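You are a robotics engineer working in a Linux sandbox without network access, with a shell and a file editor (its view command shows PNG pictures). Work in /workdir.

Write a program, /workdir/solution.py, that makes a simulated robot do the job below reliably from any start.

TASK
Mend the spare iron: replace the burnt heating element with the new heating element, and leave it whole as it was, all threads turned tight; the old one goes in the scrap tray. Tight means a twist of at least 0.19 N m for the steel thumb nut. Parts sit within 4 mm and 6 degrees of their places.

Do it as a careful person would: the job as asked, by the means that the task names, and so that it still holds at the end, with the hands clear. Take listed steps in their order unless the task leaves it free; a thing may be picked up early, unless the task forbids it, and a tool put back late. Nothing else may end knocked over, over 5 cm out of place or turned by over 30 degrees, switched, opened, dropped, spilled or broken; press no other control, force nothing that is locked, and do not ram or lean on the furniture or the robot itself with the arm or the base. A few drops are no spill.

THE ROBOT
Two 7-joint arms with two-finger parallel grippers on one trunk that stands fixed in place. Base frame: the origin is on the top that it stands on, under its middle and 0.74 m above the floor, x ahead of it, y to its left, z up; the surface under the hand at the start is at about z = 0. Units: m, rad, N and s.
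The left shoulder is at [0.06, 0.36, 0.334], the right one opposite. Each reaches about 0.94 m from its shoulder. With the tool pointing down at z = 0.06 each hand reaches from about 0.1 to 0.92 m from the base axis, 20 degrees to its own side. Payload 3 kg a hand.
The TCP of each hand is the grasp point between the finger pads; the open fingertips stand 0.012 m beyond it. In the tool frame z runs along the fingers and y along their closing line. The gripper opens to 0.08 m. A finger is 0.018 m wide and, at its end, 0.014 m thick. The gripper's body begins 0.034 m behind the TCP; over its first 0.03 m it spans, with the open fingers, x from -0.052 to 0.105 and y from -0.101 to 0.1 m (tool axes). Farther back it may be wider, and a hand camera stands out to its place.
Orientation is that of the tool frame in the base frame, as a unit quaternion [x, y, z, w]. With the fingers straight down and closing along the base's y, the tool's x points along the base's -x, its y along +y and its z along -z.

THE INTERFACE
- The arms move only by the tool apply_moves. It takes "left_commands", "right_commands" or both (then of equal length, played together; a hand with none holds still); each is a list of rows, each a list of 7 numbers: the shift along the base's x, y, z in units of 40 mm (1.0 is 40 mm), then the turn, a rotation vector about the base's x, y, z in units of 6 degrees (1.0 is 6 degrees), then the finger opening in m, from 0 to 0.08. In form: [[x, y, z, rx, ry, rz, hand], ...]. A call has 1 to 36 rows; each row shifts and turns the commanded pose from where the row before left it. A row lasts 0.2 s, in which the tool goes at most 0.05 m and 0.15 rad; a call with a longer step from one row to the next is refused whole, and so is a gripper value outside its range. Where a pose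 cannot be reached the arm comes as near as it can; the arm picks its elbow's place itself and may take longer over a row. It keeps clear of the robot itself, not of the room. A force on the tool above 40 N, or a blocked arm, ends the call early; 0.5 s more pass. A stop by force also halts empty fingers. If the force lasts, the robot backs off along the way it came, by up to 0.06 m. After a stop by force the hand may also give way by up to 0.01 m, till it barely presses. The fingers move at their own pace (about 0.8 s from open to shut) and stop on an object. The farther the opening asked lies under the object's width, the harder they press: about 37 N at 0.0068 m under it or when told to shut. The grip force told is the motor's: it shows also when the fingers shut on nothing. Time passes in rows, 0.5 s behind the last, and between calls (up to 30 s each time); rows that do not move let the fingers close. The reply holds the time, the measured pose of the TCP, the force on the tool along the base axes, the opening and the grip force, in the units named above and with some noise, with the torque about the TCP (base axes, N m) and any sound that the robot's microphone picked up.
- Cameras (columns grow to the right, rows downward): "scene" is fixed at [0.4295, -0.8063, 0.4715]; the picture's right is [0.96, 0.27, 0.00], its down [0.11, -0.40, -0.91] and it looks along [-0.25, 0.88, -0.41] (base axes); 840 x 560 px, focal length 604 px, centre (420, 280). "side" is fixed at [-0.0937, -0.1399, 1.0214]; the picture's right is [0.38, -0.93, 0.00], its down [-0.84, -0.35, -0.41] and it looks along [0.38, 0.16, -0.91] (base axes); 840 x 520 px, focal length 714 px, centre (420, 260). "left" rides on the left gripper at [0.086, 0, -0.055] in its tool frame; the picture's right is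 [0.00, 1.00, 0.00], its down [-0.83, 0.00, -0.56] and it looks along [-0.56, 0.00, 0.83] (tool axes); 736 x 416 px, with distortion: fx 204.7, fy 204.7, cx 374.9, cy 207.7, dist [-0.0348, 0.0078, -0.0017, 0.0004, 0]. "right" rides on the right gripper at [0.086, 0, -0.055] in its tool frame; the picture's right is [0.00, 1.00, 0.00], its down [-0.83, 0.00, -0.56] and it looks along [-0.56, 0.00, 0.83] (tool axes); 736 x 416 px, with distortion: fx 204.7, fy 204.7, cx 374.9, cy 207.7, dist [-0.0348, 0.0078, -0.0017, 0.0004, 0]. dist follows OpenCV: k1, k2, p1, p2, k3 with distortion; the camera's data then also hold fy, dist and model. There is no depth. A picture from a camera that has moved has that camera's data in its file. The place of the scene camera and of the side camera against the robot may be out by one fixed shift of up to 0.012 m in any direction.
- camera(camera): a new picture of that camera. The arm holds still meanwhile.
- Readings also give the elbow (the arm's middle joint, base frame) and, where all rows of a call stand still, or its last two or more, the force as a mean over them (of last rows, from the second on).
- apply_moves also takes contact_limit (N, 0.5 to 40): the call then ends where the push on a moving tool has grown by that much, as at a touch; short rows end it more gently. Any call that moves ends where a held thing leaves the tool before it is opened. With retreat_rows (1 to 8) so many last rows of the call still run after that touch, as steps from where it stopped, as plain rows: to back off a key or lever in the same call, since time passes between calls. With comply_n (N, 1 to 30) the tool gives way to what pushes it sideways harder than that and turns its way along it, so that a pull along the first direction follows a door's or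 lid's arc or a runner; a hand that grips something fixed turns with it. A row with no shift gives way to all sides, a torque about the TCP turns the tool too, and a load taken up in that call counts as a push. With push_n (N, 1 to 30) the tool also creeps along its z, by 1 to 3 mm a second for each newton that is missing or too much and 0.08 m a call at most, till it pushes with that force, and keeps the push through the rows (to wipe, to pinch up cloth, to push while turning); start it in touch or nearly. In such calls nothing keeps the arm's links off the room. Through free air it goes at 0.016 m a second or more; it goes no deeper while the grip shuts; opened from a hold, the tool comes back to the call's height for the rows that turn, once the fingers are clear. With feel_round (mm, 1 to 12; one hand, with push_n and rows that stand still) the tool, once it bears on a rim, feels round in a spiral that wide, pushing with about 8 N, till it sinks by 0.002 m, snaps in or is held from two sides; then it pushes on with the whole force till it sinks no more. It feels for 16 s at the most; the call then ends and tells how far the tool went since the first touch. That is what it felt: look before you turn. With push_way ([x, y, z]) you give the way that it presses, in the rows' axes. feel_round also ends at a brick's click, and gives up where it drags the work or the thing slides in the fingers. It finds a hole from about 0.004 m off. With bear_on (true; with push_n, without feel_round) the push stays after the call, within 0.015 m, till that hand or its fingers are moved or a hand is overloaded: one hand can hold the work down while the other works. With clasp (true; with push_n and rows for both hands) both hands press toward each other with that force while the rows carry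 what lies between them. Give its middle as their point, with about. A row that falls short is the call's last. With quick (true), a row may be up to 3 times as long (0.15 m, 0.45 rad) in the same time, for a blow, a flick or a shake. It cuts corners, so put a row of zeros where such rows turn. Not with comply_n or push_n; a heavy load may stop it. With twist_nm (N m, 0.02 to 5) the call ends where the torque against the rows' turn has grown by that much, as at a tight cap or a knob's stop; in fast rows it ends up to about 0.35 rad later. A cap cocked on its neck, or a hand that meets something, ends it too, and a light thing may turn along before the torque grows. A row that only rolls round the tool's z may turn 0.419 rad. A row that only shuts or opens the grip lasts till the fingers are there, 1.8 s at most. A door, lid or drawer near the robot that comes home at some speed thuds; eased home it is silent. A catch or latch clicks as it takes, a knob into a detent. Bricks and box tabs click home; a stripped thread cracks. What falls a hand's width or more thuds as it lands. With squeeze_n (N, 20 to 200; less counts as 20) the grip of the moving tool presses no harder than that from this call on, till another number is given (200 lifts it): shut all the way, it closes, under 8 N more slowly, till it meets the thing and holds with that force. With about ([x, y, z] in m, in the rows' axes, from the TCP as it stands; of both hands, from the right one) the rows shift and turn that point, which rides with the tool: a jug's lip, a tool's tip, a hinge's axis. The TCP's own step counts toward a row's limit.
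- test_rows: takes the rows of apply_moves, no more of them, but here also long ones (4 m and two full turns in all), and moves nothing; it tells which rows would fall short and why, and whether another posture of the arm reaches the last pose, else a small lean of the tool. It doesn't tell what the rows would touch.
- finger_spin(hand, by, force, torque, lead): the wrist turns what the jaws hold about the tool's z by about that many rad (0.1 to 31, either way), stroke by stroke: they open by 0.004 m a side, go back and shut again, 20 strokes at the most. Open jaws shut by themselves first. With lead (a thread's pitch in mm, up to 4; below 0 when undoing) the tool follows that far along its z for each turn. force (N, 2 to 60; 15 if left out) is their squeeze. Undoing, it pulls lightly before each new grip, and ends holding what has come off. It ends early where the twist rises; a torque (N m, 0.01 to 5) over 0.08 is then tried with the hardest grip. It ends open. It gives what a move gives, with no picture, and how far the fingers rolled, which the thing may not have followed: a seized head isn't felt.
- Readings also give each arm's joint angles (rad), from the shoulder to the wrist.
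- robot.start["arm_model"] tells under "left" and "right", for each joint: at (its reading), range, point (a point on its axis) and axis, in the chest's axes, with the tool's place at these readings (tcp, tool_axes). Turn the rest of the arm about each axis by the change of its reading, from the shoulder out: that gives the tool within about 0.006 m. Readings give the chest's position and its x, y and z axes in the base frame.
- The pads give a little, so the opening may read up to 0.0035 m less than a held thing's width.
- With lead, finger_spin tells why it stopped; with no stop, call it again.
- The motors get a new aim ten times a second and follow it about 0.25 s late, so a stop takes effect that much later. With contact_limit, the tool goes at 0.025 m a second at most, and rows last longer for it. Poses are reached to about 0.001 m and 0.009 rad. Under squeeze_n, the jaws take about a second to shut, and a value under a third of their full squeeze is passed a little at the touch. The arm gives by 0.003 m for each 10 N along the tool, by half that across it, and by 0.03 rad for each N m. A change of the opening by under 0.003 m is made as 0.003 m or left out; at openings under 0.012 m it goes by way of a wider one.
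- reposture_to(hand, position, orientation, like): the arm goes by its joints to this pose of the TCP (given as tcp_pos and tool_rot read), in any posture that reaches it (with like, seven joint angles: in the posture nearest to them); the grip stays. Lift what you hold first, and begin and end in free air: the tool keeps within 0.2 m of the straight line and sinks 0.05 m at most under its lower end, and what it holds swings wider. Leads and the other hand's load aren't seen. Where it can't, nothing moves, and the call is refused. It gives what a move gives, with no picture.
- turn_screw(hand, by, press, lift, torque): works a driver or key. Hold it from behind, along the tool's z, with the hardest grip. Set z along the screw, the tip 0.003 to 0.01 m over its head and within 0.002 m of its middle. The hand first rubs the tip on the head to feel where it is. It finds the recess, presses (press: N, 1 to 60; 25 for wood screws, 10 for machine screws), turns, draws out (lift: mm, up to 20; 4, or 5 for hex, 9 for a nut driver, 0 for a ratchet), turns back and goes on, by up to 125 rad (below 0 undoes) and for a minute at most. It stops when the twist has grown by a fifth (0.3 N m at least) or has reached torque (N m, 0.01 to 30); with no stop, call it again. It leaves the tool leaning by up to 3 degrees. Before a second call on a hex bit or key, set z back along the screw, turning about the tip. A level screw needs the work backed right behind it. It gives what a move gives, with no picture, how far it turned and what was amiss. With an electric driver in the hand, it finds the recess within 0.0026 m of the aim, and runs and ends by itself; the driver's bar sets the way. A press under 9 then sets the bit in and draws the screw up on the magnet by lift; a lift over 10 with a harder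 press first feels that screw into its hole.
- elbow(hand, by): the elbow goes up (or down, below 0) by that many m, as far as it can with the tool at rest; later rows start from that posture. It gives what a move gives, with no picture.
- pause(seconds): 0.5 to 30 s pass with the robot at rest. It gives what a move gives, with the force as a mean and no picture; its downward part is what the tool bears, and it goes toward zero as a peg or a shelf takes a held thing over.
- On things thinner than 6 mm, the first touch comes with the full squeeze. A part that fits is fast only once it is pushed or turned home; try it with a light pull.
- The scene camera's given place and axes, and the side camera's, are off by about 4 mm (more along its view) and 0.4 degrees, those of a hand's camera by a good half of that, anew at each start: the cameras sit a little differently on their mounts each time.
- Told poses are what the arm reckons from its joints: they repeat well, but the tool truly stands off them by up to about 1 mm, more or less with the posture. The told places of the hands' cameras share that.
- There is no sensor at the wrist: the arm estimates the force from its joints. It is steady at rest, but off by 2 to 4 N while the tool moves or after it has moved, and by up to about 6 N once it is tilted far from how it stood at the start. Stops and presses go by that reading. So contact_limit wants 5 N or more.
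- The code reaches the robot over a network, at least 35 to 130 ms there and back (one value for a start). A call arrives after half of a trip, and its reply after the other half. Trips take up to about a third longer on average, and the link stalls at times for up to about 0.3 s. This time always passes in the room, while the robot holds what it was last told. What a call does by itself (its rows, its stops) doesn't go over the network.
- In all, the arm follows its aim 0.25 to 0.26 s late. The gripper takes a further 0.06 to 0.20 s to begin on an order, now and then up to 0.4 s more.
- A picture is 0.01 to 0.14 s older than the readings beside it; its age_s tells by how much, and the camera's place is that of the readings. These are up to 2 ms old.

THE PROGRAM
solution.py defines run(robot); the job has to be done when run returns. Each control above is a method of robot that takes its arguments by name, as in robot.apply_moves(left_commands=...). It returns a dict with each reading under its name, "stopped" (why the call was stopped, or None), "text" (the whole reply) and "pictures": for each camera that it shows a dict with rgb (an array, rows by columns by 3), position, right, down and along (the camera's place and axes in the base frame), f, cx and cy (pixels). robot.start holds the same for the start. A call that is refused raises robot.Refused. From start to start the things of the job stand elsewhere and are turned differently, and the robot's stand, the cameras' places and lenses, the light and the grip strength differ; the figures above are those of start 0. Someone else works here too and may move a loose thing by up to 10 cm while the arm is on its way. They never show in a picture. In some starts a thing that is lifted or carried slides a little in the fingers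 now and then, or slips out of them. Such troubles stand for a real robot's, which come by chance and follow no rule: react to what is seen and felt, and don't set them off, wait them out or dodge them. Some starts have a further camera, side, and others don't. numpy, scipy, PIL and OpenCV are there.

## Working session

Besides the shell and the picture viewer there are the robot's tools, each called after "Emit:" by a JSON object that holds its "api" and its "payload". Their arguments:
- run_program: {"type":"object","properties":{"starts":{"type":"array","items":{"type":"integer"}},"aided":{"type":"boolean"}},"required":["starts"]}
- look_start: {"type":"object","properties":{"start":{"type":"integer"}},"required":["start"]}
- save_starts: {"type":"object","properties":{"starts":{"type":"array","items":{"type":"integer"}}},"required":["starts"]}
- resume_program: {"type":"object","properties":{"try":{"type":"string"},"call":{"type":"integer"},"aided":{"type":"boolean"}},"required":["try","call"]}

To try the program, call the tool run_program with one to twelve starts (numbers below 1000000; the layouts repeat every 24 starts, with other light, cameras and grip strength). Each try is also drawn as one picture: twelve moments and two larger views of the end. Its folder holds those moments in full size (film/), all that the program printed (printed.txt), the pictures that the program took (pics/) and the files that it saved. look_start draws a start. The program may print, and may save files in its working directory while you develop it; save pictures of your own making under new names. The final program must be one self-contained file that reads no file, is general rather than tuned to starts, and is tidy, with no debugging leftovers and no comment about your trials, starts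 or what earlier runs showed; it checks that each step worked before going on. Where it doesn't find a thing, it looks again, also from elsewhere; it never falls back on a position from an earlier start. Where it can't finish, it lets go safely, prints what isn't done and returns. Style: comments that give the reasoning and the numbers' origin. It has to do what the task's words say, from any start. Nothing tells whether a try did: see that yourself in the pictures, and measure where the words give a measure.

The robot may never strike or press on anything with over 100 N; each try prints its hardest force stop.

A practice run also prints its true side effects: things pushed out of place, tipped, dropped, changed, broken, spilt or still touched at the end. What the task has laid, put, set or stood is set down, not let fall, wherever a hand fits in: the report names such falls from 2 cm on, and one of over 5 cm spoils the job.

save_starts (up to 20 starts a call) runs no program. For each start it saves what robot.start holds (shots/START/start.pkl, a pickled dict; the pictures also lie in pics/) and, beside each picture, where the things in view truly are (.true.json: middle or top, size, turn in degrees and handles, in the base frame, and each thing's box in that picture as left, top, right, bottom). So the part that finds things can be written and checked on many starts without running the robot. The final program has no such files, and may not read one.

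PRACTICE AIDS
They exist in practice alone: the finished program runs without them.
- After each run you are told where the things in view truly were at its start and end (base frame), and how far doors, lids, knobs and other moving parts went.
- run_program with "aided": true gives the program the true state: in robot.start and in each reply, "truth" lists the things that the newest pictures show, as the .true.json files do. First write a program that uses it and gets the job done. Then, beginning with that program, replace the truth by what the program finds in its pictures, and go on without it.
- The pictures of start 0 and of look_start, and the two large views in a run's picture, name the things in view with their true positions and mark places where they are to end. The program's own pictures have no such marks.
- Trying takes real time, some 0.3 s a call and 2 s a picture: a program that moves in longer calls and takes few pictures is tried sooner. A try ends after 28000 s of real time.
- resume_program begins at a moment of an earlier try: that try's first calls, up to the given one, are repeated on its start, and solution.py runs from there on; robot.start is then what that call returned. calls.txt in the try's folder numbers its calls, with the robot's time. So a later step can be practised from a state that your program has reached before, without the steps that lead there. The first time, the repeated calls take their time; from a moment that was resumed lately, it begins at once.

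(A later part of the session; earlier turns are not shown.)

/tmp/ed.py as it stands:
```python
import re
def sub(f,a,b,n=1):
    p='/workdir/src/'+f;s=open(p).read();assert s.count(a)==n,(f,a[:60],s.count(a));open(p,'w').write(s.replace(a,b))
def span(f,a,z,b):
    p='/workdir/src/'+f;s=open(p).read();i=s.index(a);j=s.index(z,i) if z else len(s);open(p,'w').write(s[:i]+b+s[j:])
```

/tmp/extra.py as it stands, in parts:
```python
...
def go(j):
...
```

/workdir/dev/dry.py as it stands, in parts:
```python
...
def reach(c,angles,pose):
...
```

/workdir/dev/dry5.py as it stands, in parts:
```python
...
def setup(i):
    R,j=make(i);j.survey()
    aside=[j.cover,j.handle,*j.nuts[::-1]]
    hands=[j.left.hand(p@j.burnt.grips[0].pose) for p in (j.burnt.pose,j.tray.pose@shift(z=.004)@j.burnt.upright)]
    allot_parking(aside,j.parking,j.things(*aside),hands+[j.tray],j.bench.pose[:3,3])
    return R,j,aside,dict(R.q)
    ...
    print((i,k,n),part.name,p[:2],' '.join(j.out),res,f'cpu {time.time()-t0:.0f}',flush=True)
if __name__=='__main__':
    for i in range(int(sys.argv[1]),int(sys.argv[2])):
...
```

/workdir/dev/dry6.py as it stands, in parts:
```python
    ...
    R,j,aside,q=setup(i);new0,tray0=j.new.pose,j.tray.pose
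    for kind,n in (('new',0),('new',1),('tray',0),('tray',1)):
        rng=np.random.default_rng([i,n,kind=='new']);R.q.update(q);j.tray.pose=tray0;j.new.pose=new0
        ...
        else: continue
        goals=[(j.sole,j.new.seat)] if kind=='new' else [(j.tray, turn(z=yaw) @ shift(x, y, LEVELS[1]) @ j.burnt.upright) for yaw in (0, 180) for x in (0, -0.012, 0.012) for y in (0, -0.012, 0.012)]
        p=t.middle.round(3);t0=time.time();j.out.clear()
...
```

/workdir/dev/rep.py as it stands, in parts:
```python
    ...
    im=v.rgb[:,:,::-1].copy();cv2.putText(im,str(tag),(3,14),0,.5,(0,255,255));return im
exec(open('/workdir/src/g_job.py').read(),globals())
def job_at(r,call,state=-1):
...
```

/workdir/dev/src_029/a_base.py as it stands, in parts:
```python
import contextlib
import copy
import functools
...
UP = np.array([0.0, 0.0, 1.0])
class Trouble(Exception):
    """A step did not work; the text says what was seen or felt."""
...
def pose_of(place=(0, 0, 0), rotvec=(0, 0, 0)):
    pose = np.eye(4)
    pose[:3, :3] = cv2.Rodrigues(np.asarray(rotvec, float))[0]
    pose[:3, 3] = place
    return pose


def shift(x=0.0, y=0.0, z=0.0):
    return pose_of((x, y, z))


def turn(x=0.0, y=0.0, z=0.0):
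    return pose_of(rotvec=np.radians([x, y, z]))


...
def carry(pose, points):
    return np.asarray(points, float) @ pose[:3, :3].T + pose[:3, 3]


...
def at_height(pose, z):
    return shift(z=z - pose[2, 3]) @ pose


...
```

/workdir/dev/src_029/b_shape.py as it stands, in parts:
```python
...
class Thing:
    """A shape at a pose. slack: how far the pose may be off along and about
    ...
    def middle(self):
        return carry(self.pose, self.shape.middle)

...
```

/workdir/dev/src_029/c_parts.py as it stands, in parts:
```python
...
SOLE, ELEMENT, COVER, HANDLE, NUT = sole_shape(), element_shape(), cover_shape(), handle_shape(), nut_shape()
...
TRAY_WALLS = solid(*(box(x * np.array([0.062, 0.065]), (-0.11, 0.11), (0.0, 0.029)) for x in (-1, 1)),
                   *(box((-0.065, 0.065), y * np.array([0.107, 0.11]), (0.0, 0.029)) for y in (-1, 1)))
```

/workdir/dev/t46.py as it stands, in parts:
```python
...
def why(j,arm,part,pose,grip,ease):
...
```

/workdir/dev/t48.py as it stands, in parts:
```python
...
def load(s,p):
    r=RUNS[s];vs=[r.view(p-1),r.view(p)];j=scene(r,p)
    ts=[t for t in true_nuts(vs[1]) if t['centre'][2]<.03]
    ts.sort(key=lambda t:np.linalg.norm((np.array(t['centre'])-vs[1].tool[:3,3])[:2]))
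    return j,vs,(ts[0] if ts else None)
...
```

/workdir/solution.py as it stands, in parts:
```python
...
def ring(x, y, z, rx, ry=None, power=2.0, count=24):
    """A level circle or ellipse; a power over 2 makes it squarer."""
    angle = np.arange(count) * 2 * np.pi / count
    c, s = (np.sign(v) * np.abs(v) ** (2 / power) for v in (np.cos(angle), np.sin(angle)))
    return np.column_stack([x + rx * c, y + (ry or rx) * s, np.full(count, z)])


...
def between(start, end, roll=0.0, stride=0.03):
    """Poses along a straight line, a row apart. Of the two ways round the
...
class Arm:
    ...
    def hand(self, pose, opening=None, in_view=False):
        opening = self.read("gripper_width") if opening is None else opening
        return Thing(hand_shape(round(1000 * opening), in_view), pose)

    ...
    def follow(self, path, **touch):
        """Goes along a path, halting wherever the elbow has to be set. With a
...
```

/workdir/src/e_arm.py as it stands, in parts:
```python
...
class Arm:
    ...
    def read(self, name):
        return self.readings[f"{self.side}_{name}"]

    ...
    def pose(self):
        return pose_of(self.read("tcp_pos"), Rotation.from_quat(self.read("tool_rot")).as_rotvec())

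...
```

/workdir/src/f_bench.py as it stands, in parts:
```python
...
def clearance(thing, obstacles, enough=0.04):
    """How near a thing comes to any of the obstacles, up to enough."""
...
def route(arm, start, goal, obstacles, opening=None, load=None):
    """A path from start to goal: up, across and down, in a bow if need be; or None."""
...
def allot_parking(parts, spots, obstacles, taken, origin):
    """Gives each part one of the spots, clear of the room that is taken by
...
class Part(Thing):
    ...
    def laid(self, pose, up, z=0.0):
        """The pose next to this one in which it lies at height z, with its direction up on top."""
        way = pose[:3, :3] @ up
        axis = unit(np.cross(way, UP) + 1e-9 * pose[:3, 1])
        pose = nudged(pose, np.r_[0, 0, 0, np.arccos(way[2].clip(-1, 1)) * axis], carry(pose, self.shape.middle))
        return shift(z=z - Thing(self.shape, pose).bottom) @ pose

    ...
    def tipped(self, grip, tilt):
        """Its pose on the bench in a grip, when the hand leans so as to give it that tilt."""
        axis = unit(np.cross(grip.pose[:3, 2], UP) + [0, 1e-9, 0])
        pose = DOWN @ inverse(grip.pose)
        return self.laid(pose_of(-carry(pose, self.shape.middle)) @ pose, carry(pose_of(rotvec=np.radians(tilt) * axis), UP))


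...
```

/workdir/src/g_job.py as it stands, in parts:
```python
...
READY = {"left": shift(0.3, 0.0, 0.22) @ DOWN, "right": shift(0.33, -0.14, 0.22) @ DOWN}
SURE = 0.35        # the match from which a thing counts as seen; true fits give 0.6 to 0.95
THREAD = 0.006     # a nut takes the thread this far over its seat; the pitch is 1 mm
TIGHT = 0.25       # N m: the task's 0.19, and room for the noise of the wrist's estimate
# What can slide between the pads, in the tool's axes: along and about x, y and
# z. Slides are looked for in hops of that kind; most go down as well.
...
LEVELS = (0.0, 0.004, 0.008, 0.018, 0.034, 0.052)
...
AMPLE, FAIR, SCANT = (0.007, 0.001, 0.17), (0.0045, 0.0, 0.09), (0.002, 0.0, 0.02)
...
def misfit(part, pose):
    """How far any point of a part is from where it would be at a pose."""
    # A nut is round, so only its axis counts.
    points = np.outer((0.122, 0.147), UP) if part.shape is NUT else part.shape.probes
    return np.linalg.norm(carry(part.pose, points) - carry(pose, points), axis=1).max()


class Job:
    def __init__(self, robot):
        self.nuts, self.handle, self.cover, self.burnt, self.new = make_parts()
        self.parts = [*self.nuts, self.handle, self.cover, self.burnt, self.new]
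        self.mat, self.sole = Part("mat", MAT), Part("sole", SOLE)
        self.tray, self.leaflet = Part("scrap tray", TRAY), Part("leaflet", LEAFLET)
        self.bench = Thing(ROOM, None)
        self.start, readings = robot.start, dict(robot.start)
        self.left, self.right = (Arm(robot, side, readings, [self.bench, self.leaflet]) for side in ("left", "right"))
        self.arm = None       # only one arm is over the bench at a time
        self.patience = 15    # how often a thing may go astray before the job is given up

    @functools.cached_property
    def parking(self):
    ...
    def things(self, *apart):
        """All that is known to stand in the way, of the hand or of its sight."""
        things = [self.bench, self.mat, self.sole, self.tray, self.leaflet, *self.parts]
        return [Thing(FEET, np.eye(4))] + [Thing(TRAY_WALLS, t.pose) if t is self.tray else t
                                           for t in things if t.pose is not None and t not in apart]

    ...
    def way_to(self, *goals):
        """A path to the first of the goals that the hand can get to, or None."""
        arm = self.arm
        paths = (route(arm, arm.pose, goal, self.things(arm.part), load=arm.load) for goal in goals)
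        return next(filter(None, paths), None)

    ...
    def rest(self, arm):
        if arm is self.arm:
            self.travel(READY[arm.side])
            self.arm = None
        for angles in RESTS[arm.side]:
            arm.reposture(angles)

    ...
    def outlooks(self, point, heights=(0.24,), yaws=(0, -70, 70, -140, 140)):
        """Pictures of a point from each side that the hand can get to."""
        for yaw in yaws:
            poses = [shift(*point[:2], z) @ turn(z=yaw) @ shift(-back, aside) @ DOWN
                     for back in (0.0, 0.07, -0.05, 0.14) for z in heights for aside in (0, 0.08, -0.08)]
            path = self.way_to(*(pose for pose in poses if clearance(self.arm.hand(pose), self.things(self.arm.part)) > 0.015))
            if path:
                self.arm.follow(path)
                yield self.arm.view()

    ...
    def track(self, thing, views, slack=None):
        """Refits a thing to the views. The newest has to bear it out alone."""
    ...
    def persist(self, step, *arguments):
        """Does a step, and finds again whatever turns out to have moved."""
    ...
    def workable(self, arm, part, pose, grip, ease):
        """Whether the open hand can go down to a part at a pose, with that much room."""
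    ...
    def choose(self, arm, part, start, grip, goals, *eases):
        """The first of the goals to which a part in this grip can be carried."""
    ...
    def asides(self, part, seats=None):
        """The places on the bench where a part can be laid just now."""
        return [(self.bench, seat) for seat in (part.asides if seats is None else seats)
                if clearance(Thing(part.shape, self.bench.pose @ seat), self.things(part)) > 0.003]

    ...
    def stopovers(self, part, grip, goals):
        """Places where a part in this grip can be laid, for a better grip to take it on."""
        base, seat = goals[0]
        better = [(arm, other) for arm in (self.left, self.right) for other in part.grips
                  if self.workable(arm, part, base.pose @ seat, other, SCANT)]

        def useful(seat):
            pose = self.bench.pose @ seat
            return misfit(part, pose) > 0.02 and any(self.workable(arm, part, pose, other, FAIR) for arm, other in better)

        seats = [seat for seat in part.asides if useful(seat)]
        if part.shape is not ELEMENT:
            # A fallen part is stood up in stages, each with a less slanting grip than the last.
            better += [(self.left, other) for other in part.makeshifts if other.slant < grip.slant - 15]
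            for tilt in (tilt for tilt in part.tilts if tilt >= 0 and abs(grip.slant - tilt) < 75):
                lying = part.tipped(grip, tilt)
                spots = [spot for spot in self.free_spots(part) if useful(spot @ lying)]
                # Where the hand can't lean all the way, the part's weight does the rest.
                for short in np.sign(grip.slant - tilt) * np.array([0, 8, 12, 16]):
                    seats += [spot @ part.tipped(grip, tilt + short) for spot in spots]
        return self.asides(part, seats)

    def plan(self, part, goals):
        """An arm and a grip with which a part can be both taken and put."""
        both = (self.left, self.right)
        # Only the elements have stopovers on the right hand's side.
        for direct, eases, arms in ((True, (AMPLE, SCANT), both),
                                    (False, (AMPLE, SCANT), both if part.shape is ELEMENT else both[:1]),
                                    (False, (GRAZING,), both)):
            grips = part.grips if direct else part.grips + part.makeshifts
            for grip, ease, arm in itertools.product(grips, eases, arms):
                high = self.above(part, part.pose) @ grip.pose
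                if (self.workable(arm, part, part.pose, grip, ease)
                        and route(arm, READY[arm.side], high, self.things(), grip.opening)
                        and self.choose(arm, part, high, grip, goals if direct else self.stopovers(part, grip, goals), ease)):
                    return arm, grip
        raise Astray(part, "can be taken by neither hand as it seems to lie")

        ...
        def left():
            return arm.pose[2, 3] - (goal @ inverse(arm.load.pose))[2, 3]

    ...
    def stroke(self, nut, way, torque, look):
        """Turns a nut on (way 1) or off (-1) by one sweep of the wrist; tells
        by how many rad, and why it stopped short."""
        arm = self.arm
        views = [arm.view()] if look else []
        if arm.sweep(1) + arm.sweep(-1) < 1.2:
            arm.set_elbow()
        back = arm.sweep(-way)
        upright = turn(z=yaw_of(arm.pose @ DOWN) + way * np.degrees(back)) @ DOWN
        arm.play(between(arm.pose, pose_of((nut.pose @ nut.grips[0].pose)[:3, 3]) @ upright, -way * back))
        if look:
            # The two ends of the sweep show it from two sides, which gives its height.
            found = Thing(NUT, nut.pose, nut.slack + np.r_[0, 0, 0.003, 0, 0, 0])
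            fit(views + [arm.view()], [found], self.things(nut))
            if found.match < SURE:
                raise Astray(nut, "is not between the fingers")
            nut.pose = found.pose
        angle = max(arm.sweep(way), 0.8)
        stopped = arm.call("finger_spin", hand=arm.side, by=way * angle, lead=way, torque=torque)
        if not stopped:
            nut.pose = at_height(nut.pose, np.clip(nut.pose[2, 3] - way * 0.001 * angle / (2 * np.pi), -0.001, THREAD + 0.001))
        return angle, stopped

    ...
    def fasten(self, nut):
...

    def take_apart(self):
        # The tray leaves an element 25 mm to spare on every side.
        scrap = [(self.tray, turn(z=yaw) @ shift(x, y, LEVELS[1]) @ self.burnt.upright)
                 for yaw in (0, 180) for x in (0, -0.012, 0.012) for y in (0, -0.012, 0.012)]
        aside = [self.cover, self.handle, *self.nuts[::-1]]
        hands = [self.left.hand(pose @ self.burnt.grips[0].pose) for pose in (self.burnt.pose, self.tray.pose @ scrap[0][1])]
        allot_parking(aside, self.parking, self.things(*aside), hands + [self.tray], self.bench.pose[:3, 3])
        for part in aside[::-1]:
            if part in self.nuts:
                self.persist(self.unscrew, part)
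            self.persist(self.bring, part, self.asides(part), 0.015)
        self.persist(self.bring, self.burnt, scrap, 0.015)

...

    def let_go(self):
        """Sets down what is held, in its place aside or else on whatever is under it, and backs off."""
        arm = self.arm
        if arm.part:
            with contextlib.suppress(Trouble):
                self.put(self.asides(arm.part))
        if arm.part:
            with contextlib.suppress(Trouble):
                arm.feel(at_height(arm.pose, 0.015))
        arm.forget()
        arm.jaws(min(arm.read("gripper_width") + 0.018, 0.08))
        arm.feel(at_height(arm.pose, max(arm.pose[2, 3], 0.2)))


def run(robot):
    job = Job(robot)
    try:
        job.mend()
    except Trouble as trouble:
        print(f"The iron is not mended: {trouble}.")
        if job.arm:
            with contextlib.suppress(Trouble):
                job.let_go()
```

```bash
cd /workdir/dev; cat > t56.py <<'E'
from dry5 import *
import collections
src=open('t46.py').read();exec(src[src.index('def why'):src.index('if __name__')],globals())
np.set_printoptions(precision=3,suppress=True,linewidth=200)
for i,p in ((1,(.149,.159)),(2,(.339,.319)),(4,(.232,.265)),(10,(.256,.262)),(21,(.232,.24))):
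    R,j,aside,q=setup(i)
    for a in aside:a.pose=j.bench.pose@a.asides[0]
    j.burnt.pose=j.sole.pose;j.tray.pose[:2,3]=p;b=j.burnt
    seats=[shift(x,y,LEVELS[1])@turn(z=yaw+o)@b.upright for yaw in (0,180) for o in (0,12,-12) for x in (0,-.02,.02) for y in (0,-.02,.02)]
    seats=[s for s in seats if clearance(Thing(ELEMENT,j.tray.pose@s),[Thing(TRAY_WALLS,j.tray.pose)])>.003]
    print(i,p,len(seats),'parked',[a.middle[:2] for a in aside])
    for arm in (j.left,j.right):
        for nm,gs in (('grips',b.grips),('make',b.makeshifts)):
            w=[(k,why(j,arm,b,j.tray.pose@s,g,SCANT)) for k,g in enumerate(gs) for s in seats]
            print('  ',arm.side,nm,dict(collections.Counter(x for k,x in w)),sorted({k for k,x in w if x=='OK'}))
    print('   take',[(arm.side[0],k) for arm in (j.left,j.right) for k,g in enumerate(b.grips+b.makeshifts) if why(j,arm,b,b.pose,g,SCANT)=='OK'])
E
OMP_NUM_THREADS=1 python3 t56.py
```

```text
1 (0.149, 0.159) 34 parked [array([0.4  , 0.215]), array([0.4 , 0.38]), array([0.37 , 0.065]), array([0.505, 0.2  ])]
   left grips {'q4': 72, 'q6': 85, 'noik': 29, 'q5': 6, 'room': 32, 'OK': 44, 'q7': 4} [1, 2, 3, 5, 6, 7]
   left make {'q4': 816, 'OK': 132, 'room': 340, 'q6': 58, 'q5': 73, 'noik': 9, 'q7': 184, 'mast': 19, 'sole': 1} [0, 1, 3, 4, 6, 7, 8, 9, 11, 12, 15, 16, 17, 18, 19, 20, 22, 23, 24, 25, 26, 27, 30, 31, 34, 35, 38, 39, 42, 43, 46, 47]
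   right grips {'shoulder': 60, 'q6': 31, 'mast': 98, 'room': 32, 'OK': 36, 'q7': 15} [1, 3, 5, 7]
   right make {'mast': 944, 'shoulder': 381, 'q6': 27, 'room': 37, 'OK': 22, 'q7': 220, 'sole': 1} [3, 4, 7]
   take [('l', 0), ('l', 2), ('l', 4), ('l', 6), ('r', 0), ('r', 2), ('r', 4), ('r', 6)]
2 (0.339, 0.319) 34 parked [array([0.525, 0.265]), array([0.375, 0.475]), array([0.435, 0.1  ]), array([0.495, 0.37 ])]
   left grips {'room': 54, 'OK': 28, 'handle': 13, 'q4': 80, 'q6': 4, 'q5': 26, 'q7': 66, 'cover': 1} [0, 1, 2, 3]
   left make {'handle': 75, 'room': 638, 'q7': 42, 'OK': 285, 'q4': 117, 'q6': 437, 'q5': 28, 'noik': 10} [0, 1, 2, 3, 5, 6, 7, 8, 9, 10, 11, 12, 14, 15, 16, 17, 18, 19, 20, 21, 22, 23, 24, 25, 26, 27, 28, 29, 30, 31, 32, 33, 34, 35, 36, 37, 38, 39, 40, 41, 42, 43, 44, 45, 46, 47]
   right grips {'noik': 87, 'q3': 36, 'q4': 4, 'shoulder': 62, 'mast': 14, 'room': 32, 'OK': 27, 'q2': 1, 'cover': 9} [1, 3, 5, 7]
   right make {'noik': 503, 'q3': 539, 'shoulder': 139, 'room': 48, 'mast': 116, 'OK': 44, 'q4': 9, 'q7': 127, 'q6': 107} [0, 1, 3, 4, 7, 8, 9, 16, 17, 21]
   take [('l', 0), ('l', 2), ('l', 4), ('l', 6), ('r', 0), ('r', 2), ('r', 4), ('r', 6)]
4 (0.232, 0.265) 34 parked [array([0.415, 0.34 ]), array([0.415, 0.475]), array([0.52, 0.49]), array([0.37, 0.1 ])]
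   left grips {'q4': 18, 'room': 42, 'OK': 43, 'q6': 27, 'q7': 35, 'q5': 82, 'noik': 20, 'cover': 5} [0, 1, 2, 3, 5, 7]
   left make {'q4': 1228, 'room': 175, 'q7': 55, 'OK': 61, 'q5': 60, 'q6': 51, 'noik': 2} [2, 3, 4, 6, 7, 10, 14, 18, 22, 23, 26, 30, 31, 38, 39, 46, 47]
   right grips {'q3': 52, 'shoulder': 82, 'mast': 44, 'q6': 24, 'room': 32, 'OK': 31, 'q4': 2, 'cover': 5} [1, 3, 5, 7]
   right make {'shoulder': 749, 'mast': 472, 'room': 40, 'q3': 31, 'q6': 15, 'OK': 23, 'noik': 83, 'q7': 219} [3, 4, 7, 10, 13, 14]
   take [('l', 0), ('l', 2), ('l', 4), ('l', 6), ('r', 0), ('r', 2), ('r', 4), ('r', 6)]
10 (0.256, 0.262) 34 parked [array([0.505, 0.215]), array([0.385, 0.41 ]), array([0.445, 0.32 ]), array([0.49 , 0.365])]
   left grips {'room': 46, 'handle': 17, 'q5': 74, 'q6': 12, 'q4': 50, 'OK': 34, 'q7': 39} [1, 2, 3, 5, 7]
   left make {'q4': 855, 'q7': 45, 'OK': 56, 'room': 342, 'handle': 14, 'q5': 50, 'q6': 269, 'noik': 1} [1, 2, 3, 4, 7, 10, 13, 14, 16, 17, 18, 22, 26, 30, 38, 39, 46, 47]
   right grips {'q3': 64, 'handle': 4, 'mast': 48, 'shoulder': 88, 'room': 32, 'OK': 36} [1, 3, 5, 7]
   right make {'shoulder': 647, 'mast': 481, 'room': 30, 'q3': 140, 'handle': 1, 'OK': 23, 'q7': 132, 'noik': 105, 'q4': 4, 'q6': 69} [3, 4, 7]
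   take [('l', 0), ('l', 2), ('l', 4), ('l', 6), ('r', 0), ('r', 2), ('r', 4), ('r', 6)]
21 (0.232, 0.24) 34 parked [array([0.43 , 0.265]), array([0.385, 0.43 ]), array([0.46 , 0.415]), array([0.49 , 0.475])]
   left grips {'q4': 15, 'room': 42, 'OK': 38, 'q6': 34, 'q7': 30, 'q5': 76, 'noik': 25, 'cover': 12} [0, 1, 2, 3, 5, 6, 7]
   left make {'q4': 1091, 'OK': 106, 'room': 250, 'q7': 87, 'q5': 55, 'q6': 39, 'noik': 1, 'sole': 3} [0, 1, 2, 3, 4, 6, 7, 8, 9, 10, 14, 16, 17, 18, 21, 22, 23, 26, 30, 31, 34, 35, 38, 39, 43, 46, 47]
   right grips {'shoulder': 90, 'q3': 42, 'q6': 48, 'mast': 24, 'room': 32, 'OK': 24, 'cover': 12} [1, 3, 5, 7]
   right make {'shoulder': 655, 'mast': 537, 'room': 75, 'OK': 36, 'q3': 25, 'q6': 27, 'q7': 244, 'noik': 30, 'sole': 3} [0, 1, 3, 4, 7, 9, 10, 13, 14]
   take [('l', 0), ('l', 2), ('l', 4), ('l', 6), ('r', 0), ('r', 2), ('r', 4), ('r', 6)]
```

```bash
cd /workdir/dev; cat > /tmp/e.py <<'E'
from ed import *
sub('g_job.py','''        base, seat = goals[0]
        better = [(arm, other) for arm in (self.left, self.right) for other in part.grips
                  if self.workable(arm, part, base.pose @ seat, other, SCANT)]
''','''        better = [(arm, other) for arm in (self.left, self.right) for other in part.grips
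                  if any(self.workable(arm, part, base.pose @ seat, other, SCANT) for base, seat in goals)]
''')
sub('g_job.py','''        # The tray leaves an element 25 mm to spare on every side.
        scrap = [(self.tray, turn(z=yaw) @ shift(x, y, LEVELS[1]) @ self.burnt.upright)
                 for yaw in (0, 180) for x in (0, -0.012, 0.012) for y in (0, -0.012, 0.012)]
''','''        scrap = self.scrap_seats()
''')
sub('g_job.py','''    def take_apart(self):
''','''    def scrap_seats(self):
        """The tray leaves an element 25 mm to spare on every side, so it can
        also lie off the middle or askew where that helps the hand to reach."""
        seats = [turn(z=yaw) @ shift(x, y, LEVELS[1]) @ turn(z=skew) @ self.burnt.upright
                 for off, skew in ((0.012, 0), (0.018, 0), (0.015, 12), (0.015, -12))
                 for yaw in (0, 180) for x in (0, -off, off) for y in (0, -off, off)]
        walls = [Thing(TRAY_WALLS, np.eye(4))]
        return [(self.tray, seat) for seat in seats if clearance(Thing(ELEMENT, seat), walls) > 0.005]

    def take_apart(self):
''')
E
PYTHONPATH=. python3 /tmp/e.py
python3 - <<'E'
s=open('dry6.py').read()
a=s.index("[(j.tray, turn(z=yaw)");b=s.index("\n",a)
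s=s[:a]+"j.scrap_seats()"+s[b:]
s=s.replace("for kind,n in (('new',0),('new',1),('tray',0),('tray',1)):","for kind,n in [('tray',n) for n in range(4)]:")
open('dry7.py','w').write(s)
E
(OMP_NUM_THREADS=1 timeout 570 python3 dry7.py 0 12 > d1.txt &  OMP_NUM_THREADS=1 timeout 570 python3 dry7.py 12 24 > d2.txt; wait); grep -h FAIL d1.txt d2.txt; cat d1.txt d2.txt | wc -l;  grep -hE '^(1|2|4|21) tray 0|^10 tray 1' d1.txt d2.txt
```

```text
10 tray 1 [0.256 0.262] [0.02 0.36] -15  FAIL nt can be taken by neither hand as it seems to lie cpu 46
21 tray 3 [0.238 0.306] [0.   0.36] 8  FAIL nt can be taken by neither hand as it seems to lie cpu 54
96
1 tray 0 [0.149 0.159] [-0.09  0.26] 4 b:l6 ok cpu 4
2 tray 0 [0.339 0.319] [0.05 0.37] -21 b:l0 ok cpu 1
4 tray 0 [0.232 0.265] [-0.    0.32] 5 b:l2 ok cpu 3
10 tray 1 [0.256 0.262] [0.02 0.36] -15  FAIL nt can be taken by neither hand as it seems to lie cpu 46
21 tray 0 [0.232 0.24 ] [-0.    0.29] 8 b:l2 ok cpu 4
```

```bash
cd /workdir; cat dev/wrap.py; cat src/[a-z]_*.py | awk 'length>120{c++} length>110{d++} END{print c,d}'; grep -n '.\{121,\}' src/*.py | cut -c1-190; sed -n '80,120p' dev/dry.py; which pyflakes flake8 pylint; python3 -c "import pyflakes" 
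```

```text
# ======================= development wrapper ===============================
import pickle, time, sys, traceback
NAMES = {'rear nut': 'steel thumb nut', 'front nut': 'steel thumb nut', 'handle': 'iron handle', 'cover': 'iron cover',
         'burnt element': 'burnt heating element', 'new element': 'heating element', 'sole': 'spare iron sole',
         'mat': 'repair mat', 'scrap tray': 'scrap tray', 'leaflet': 'spare iron leaflet'}
STD = ('hardest', 'stops so', 't:', 'left_', 'right_', 'chest', 'left joints', 'right joints', 'truth', 'taken', 'stopped')


class Logged:
    def __init__(s, robot, keep=True):
        s.r, s.start, s.Refused, s.log, s.truth, s.t, s.keep = robot, robot.start, robot.Refused, [], [], 0, keep
        s.pics = 0

    def __getattr__(s, name):
        def call(**k):
            r = getattr(s.r, name)(**k)
            c = {a: b for a, b in r.items() if a != 'pictures'}
            if r.get('pictures'):
                c['pictures'] = {h: {a: b for a, b in p.items() if a != 'rgb'} for h, p in r['pictures'].items()}
                s.pics += 1
            s.log.append((name, k, c))
            s.truth = r.get('truth', s.truth) if r.get('pictures') else s.truth
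            s.t = r.get('t', s.t)
            ex = [l for l in r['text'].split('\n') if l and not l.startswith(STD)]
            if r['stopped'] or ex or name not in ('apply_moves', 'camera'):
                h = k.get('hand') or ('left' if 'left_commands' in k else 'right')
                say(f"   {name} {({a: (np.round(b, 3).tolist() if a in ('by', 'position') else b) for a, b in k.items() if 'commands' not in a and a not in ('like', 'orientation')})} p={r.get(h + '_tcp_pos')} F={r.get(h + '_contact_force')} w={r.get(h + '_gripper_width')} STOP={(r['stopped'] or '')[:70]} {' | '.join(ex)[:200]}")
            return r
        return call

    def save(s):
        if s.keep:
            pickle.dump((s.start, s.log, STATES), open('log.pkl', 'wb'))


ROBOT = JOB = None
STATES = []
CPU0 = time.process_time()


def say(text):
    text = f"[{len(ROBOT.log)} p{ROBOT.pics} {ROBOT.t:.0f}s] {text}"
    if ROBOT.keep:
        open('say.txt', 'a').write(text + '\n')
    if 'END' in text or not ROBOT.keep:
        print(text[:170], flush=True)


def vs_truth(part, pose=None):
    pose = part.pose if pose is None else pose
    mid = carry(pose, part.shape.middle)
    c = [t for t in ROBOT.truth if t['name'] == NAMES.get(part.name)]
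    text = f"at {np.round(mid * 1000, 1).tolist()} yaw {yaw_of(pose):.1f} tilt {tilt_of(pose):.1f}"
    if c:
        t = min(c, key=lambda t: np.linalg.norm(t['centre'] - mid))
        text += f" ERR {np.round((mid - t['centre']) * 1000, 1).tolist()}"
        if part.shape is not NUT:
            text += f" {(yaw_of(pose) - t['yaw'] - 90 + 180) % 360 - 180:.1f}"
        text += f" Ttilt {t['tilt']}" if t['tilt'] else ''
    return text


def state():
    j = JOB
    return dict(call=len(ROBOT.log), mounts=[(a.mount.tolist(), a.calibrated, a.opening) for a in (j.left, j.right)],
                asides=[[p.tolist() for p in t.asides[:2]] for t in j.parts],
                poses=[None if t.pose is None else t.pose.tolist() for t in (j.bench, j.mat, j.sole, j.tray, j.leaflet, *j.parts)])


def hook(owner, name, before=None, after=None):
    get = owner.get if isinstance(owner, dict) else lambda n: getattr(owner, n, None)
    plain = get(name)
    if plain is None:
        return

    def wrapped(*a, **k):
        if before:
            before(*a, **k)
        t0 = time.process_time()
        try:
            out = plain(*a, **k)
        except Trouble as e:
            if not getattr(e, 'told', 0):
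                e.told = 1
                say(f"!! {name}: {type(e).__name__} {e}")
            raise
        if after:
            after(out, time.process_time() - t0, *a, **k)
        return out
    if isinstance(owner, dict):
        owner[name] = wrapped
    else:
        setattr(owner, name, wrapped)


FITS = []
G = globals()
hook(G, 'fit', after=lambda o, dt, v, th, *a, **k: FITS.append((v, [(t.shape, t.pose, t.match, t.seen) for t in th])) or FITS.__delitem__(slice(0, -20)))
hook(G, 'search', after=lambda o, dt, v, g, span, *a, **k: (span > 0.012) and say(f"   search span {span} n {len(g)} cpu {dt:.1f} match {o.match:.2f} seen {o.seen:.0f} at {np.round(o.middle * 1000).tolist()} yaw {yaw_of(o.pose):.0f} tilt {tilt_of(o.pose):.0f}"))
hook(Job, 'put', before=lambda j, *a: ROBOT.save())
hook(Job, 'find', after=lambda o, dt, j, t, *a, **k: say(f"found {t.name} {vs_truth(t)}"))


SEARCHES = []
hook(G, 'search', after=lambda o, dt, v, g, span, *a, **k: span == 0.012 and SEARCHES.append((len(v), o)))


def classes():
    out = ' '.join(f"{t}:{max([o.match for n, o in SEARCHES if abs(tilt_of(o.pose) - t) < 15], default=0):.2f}" for t in (0, 52, 90, 180))
    SEARCHES.clear()
    return out


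_glimpses = Job.glimpses


def glimpses(j, nut):
    for view in _glimpses(j, nut):
        SEARCHES.clear()
        say(f"   speck {vs_truth(nut)}")
        yield view
        say(f"   rejected {classes()}")


Job.glimpses = glimpses
hook(Job, 'find_part', after=lambda o, dt, j, t, *a, **k: say(f"found part {t.name} {classes()} {vs_truth(t)}"))
hook(Job, 'tighten', after=lambda o, dt, j, t: say(f"tightened {t.name} {o} rise {j.rise(t) * 1000:.1f}"))


def last_single():
    for v, th in FITS[::-1]:
        if len(v) == 1:
            return f"m {th[0][2]:.2f} s {th[0][3]:.0f}"


hook(Job, 'track', after=lambda o, dt, j, t, v, *a, **k: say(f"  track {t.name} n{len(v)} {last_single()} {vs_truth(t)}"))
CLIMBS = []
hook(G, 'climb', after=lambda o, dt, *a: CLIMBS.append(o))
hook(Job, 'weigh', before=lambda j: CLIMBS.clear(), after=lambda o, dt, j, *a, **k: j.arm.part and say(f"  weigh {j.arm.part.name} {'SLID ' if j.arm.load in CLIMBS else ''}m {j.arm.load.match:.2f} c {'/'.join(f'{c.match:.2f}' for c in CLIMBS)} s {j.arm.load.seen:.0f} w {j.arm.read('gripper_width')} slid {slid(j.arm)} {vs_truth(j.arm.part)}"))


def slid(arm):
    d = arm.load.pose @ arm.grip.pose
    return f"{np.round(d[:3, 3] * 1000, 1).tolist()} {np.round(np.degrees(rotvec_of(d)), 1).tolist()}"


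hook(Job, 'calibrate', after=lambda o, dt, j: say(f"calibrated {j.arm.side} {np.round(j.arm.mount[:3] * 1000, 1)} {np.round(np.degrees(j.arm.mount[3:]), 2)} " + ' '.join(f"{t.name} {t.match:.2f}" for t in (j.mat, j.sole, *j.parts)) + ' mat ' + vs_truth(j.mat) + ' sole ' + vs_truth(j.sole)))
hook(Job, 'plan', after=lambda o, dt, j, part, *a, **k: say(f"plan {part.name} cpu {dt:.1f} {o[0].side} grip {[i for i, g in enumerate(part.grips + part.makeshifts) if g is o[1]]}"))
for _name in ('unscrew', 'tighten', 'bring', 'look_over', 'recover', 'let_go'):
    def _before(j, *a, _name=_name, **k):
        STATES.append((_name, getattr(a[0], 'name', '') if a else '', state()))
        say(f"== {_name} {getattr(a[0], 'name', '') if a else ''} cpu {time.process_time() - CPU0:.0f}")
        ROBOT.save()
    hook(Job, _name, before=_before)
for _name in ('slip_on', 'set_down'):
    hook(Job, _name, after=lambda o, dt, j, *a, _name=_name: say(f"  {_name} {j.arm.part.name} -> {o} over home {(j.arm.pose[2, 3] - ((a[0].pose if a[1:] else j.sole.pose) @ a[-1] @ inverse(j.arm.load.pose))[2, 3]) * 1000:.1f} tilt {tilt_of(a[-1]):.0f}"))
hook(Job, 'stroke', after=lambda o, dt, j, nut, way, tq, look: look and say(f"  stroke {nut.name} m {FITS[-1][1][0][2]:.2f} {vs_truth(nut, FITS[-1][1][0][1])} swing {j.arm.chain.swing(j.arm.chain.place(j.arm.angles)[1])[0]:.0f} yaw {yaw_of(j.arm.pose @ DOWN):.0f}"))
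hook(Job, '__init__', after=lambda o, dt, j, r: G.__setitem__('JOB', j))
plain_run = run


def run(robot, keep=True):
    global ROBOT
    ROBOT = Logged(robot, keep)
    t0 = time.time()
    try:
        plain_run(ROBOT)
    except Exception:
        traceback.print_exc(file=sys.stdout)
    say(f"END cpu {time.process_time() - CPU0:.0f} real {time.time() - t0:.0f}")
    ROBOT.save()
11 35
src/f_bench.py:15:             box((-0.11, 0.085), (-0.05, 0.05), (0.0, 0.1)), np.vstack([ring(0, 0, 0.1, 0.03), ring(-0.1, 0, 0.55, 0.03)]))
src/f_bench.py:61:        up, down = ([] if np.allclose(p, q) else between(p, q, r) for p, q, r in ((start, first, rolled), (last, goal, 0)))
src/f_bench.py:155:        return self.laid(pose_of(-carry(pose, self.shape.middle)) @ pose, carry(pose_of(rotvec=np.radians(tilt) * axis), UP))
src/f_bench.py:167:    ways += [(slant, 0, yaw + off) for slant in (0, 52, 90, 180) for off in (0, 20, -20, 45) for yaw in (0, 180, 90, -90)]
src/g_job.py:116:            path = self.way_to(*(pose for pose in poses if clearance(self.arm.hand(pose), self.things(self.arm.part)) > 0.015))
src/g_job.py:332:            return misfit(part, pose) > 0.02 and any(self.workable(arm, part, pose, other, FAIR) for arm, other in better)
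src/g_job.py:358:                        and self.choose(arm, part, high, grip, goals if direct else self.stopovers(part, grip, goals), ease)):
src/g_job.py:428:        stages = ((entry + 0.008, 0.005, 6), (max(entry - 0.019, -0.001), 0.001, 6), (0.008, 0.004, 9), (-0.001, 0.001, 9))
src/g_job.py:455:            seats = [spot @ shift(z=z) @ part.tipped(grip, grip.slant) for z in (0, 0.006, 0.012) for spot in self.free_spots(part)]
src/g_job.py:524:            nut.pose = at_height(nut.pose, np.clip(nut.pose[2, 3] - way * 0.001 * angle / (2 * np.pi), -0.001, THREAD + 0.001))
src/g_job.py:597:        hands = [self.left.hand(pose @ self.burnt.grips[0].pose) for pose in (self.burnt.pose, self.tray.pose @ scrap[0][1])]
    j.plan=p
    return R,j
def dry(i,verbose=False):
    R,j=make(i);t=time.time()
    try: j.mend();res='ok'
    except Trouble as e:
        res='FAIL '+str(e)
        if verbose: traceback.print_exc()
    print(i,' '.join(j.out),res,f'cpu {time.time()-t:.0f} el {R.el} rp {R.rp} low {R.low:.0f} joint {R.worst[:7].min():.2f} room {(R.worst[7:]*1000).round().astype(int).tolist()} spin {min(R.spins+[9])}',flush=True)
    return j
if __name__=='__main__':
    import os;VERB=bool(os.environ.get('V'))
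    for i in map(int,sys.argv[1:]): dry(i,verbose=len(sys.argv)==2)which: no pyflakes in (/usr/local/sbin:/usr/local/bin:/usr/sbin:/usr/bin:/sbin:/bin)
which: no flake8 in (/usr/local/sbin:/usr/local/bin:/usr/sbin:/usr/bin:/sbin:/bin)
which: no pylint in (/usr/local/sbin:/usr/local/bin:/usr/sbin:/usr/bin:/sbin:/bin)
Traceback (most recent call last):
  File "<string>", line 1, in <module>
    import pyflakes
ModuleNotFoundError: No module named 'pyflakes'
```

```bash
cd /workdir/dev; cat > t57.py <<'E'
import pickle,glob,numpy as np,sys
for d in sorted(glob.glob('/workdir/runs/02[3-9]_*/log.pkl')+glob.glob('/workdir/runs/03*/log.pkl')):
    try: st,log,S=pickle.load(open(d,'rb'))
    except Exception as e: print(d,e);continue
    last={};out=[]
    for n,(name,k,c) in enumerate(log):
        if not c.get('pictures'):continue
        for t in c.get('truth',[]):
            nm=t['name']
            if nm in('iron handle','iron cover','steel thumb nut','heating element'):continue
            p=np.array(t['centre'])
            if nm=='burnt heating element' and (nm not in last or abs(last[nm][1][2]-.015)>.003 or abs(p[2]-.015)>.003): last[nm]=(n,p);continue
            if nm in last and np.linalg.norm(p-last[nm][1])>.015:
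                s=[x for x in S if x[2]['call']<=n][-1:]
                out.append(f"{nm} {last[nm][0]}->{n} {(p-last[nm][1]).round(3).tolist()} {s and s[0][:2]}")
            last[nm]=(n,p)
    if out:print(d.split('/')[3],out)
E
python3 t57.py
```

```text
Traceback (most recent call last):
  File "/workdir/dev/t57.py", line 11, in <module>
    p=np.array(t['centre'])
               ~^^^^^^^^^^
KeyError: 'centre'
```

```bash
cd /workdir/dev; sed -i "s/            if nm in('iron handle'/            if 'centre' not in t:continue\n            if nm in('iron handle'/" t57.py; python3 t57.py | cut -c1-420
```

```text
023_start1 ["spare iron sole 33->39 [-0.01, 0.017, 0.0] ('unscrew', 'rear nut')", "repair mat 33->39 [-0.012, 0.01, 0.0] ('unscrew', 'rear nut')"]
023_start10 ["spare iron sole 32->39 [-0.003, 0.016, 0.0] ('unscrew', 'rear nut')"]
023_start9 ["spare iron sole 33->40 [-0.008, 0.013, 0.0] ('unscrew', 'rear nut')"]
024_start14 ["spare iron leaflet 167->171 [0.017, -0.01, 0.0] ('bring', 'front nut')"]
025_start2 ["spare iron sole 333->346 [-0.002, -0.008, 0.069] ('bring', 'cover')"]
025_start9 ["spare iron sole 366->379 [0.001, -0.006, 0.076] ('bring', 'cover')"]
028_start19 ["scrap tray 113->117 [-0.001, 0.028, 0.0] ('recover', 'rear nut')"]
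```

```bash
cd /workdir/dev; cat > t58.py <<'E'
import pickle,glob,numpy as np,sys
for d in sorted(glob.glob('/workdir/runs/02[4-9]_*/log.pkl')+glob.glob('/workdir/runs/03*/log.pkl')):
    if len(sys.argv)>1 and sys.argv[1] not in d: continue
    st,log,S=pickle.load(open(d,'rb'))
    last={};out=[];lastgrip=0
    for n,(name,k,c) in enumerate(log):
        if max(c.get('left_finger_force',0),c.get('right_finger_force',0))>5 or name=='finger_spin':
            h='left' if c.get('left_finger_force',0)>=c.get('right_finger_force',0) else 'right'
            tp=np.array(c[h+'_tcp_pos'])
            for nm in list(last):
                if nm!='scrap tray' and any(np.linalg.norm(tp-q)<.11 for q in last[nm][1]): del last[nm]
            continue
        if not c.get('pictures'):continue
        cur={}
        for t in c.get('truth',[]):
            if 'centre' in t:cur.setdefault(t['name'],[]).append(np.array(t['centre']))
        for nm,ps in cur.items():
            if nm in last and len(ps)==len(last[nm][1]) and (nm!='steel thumb nut' or len(ps)==2):
                for p in ps:
                    q=min(last[nm][1],key=lambda q:np.linalg.norm(p-q))
                    if np.linalg.norm((p-q)[:2])>.02 and abs(p[2]-q[2])<.004:
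                        s=[x for x in S if x[2]['call']<=n][-1:]
                        out.append(f"{nm} t{last[nm][2]:.0f}->{c['t']:.0f} {q[:2].round(2).tolist()}+{(p-q)[:2].round(3).tolist()} {s and s[0][:2]}")
            last[nm]=(n,ps,c['t'])
    if out:print(d.split('/')[3],out)
E
python3 t58.py | cut -c1-330
```

```text
Traceback (most recent call last):
  File "/workdir/dev/t58.py", line 24, in <module>
    last[nm]=(n,ps,c['t'])
                   ~^^^^^
KeyError: 't'
```

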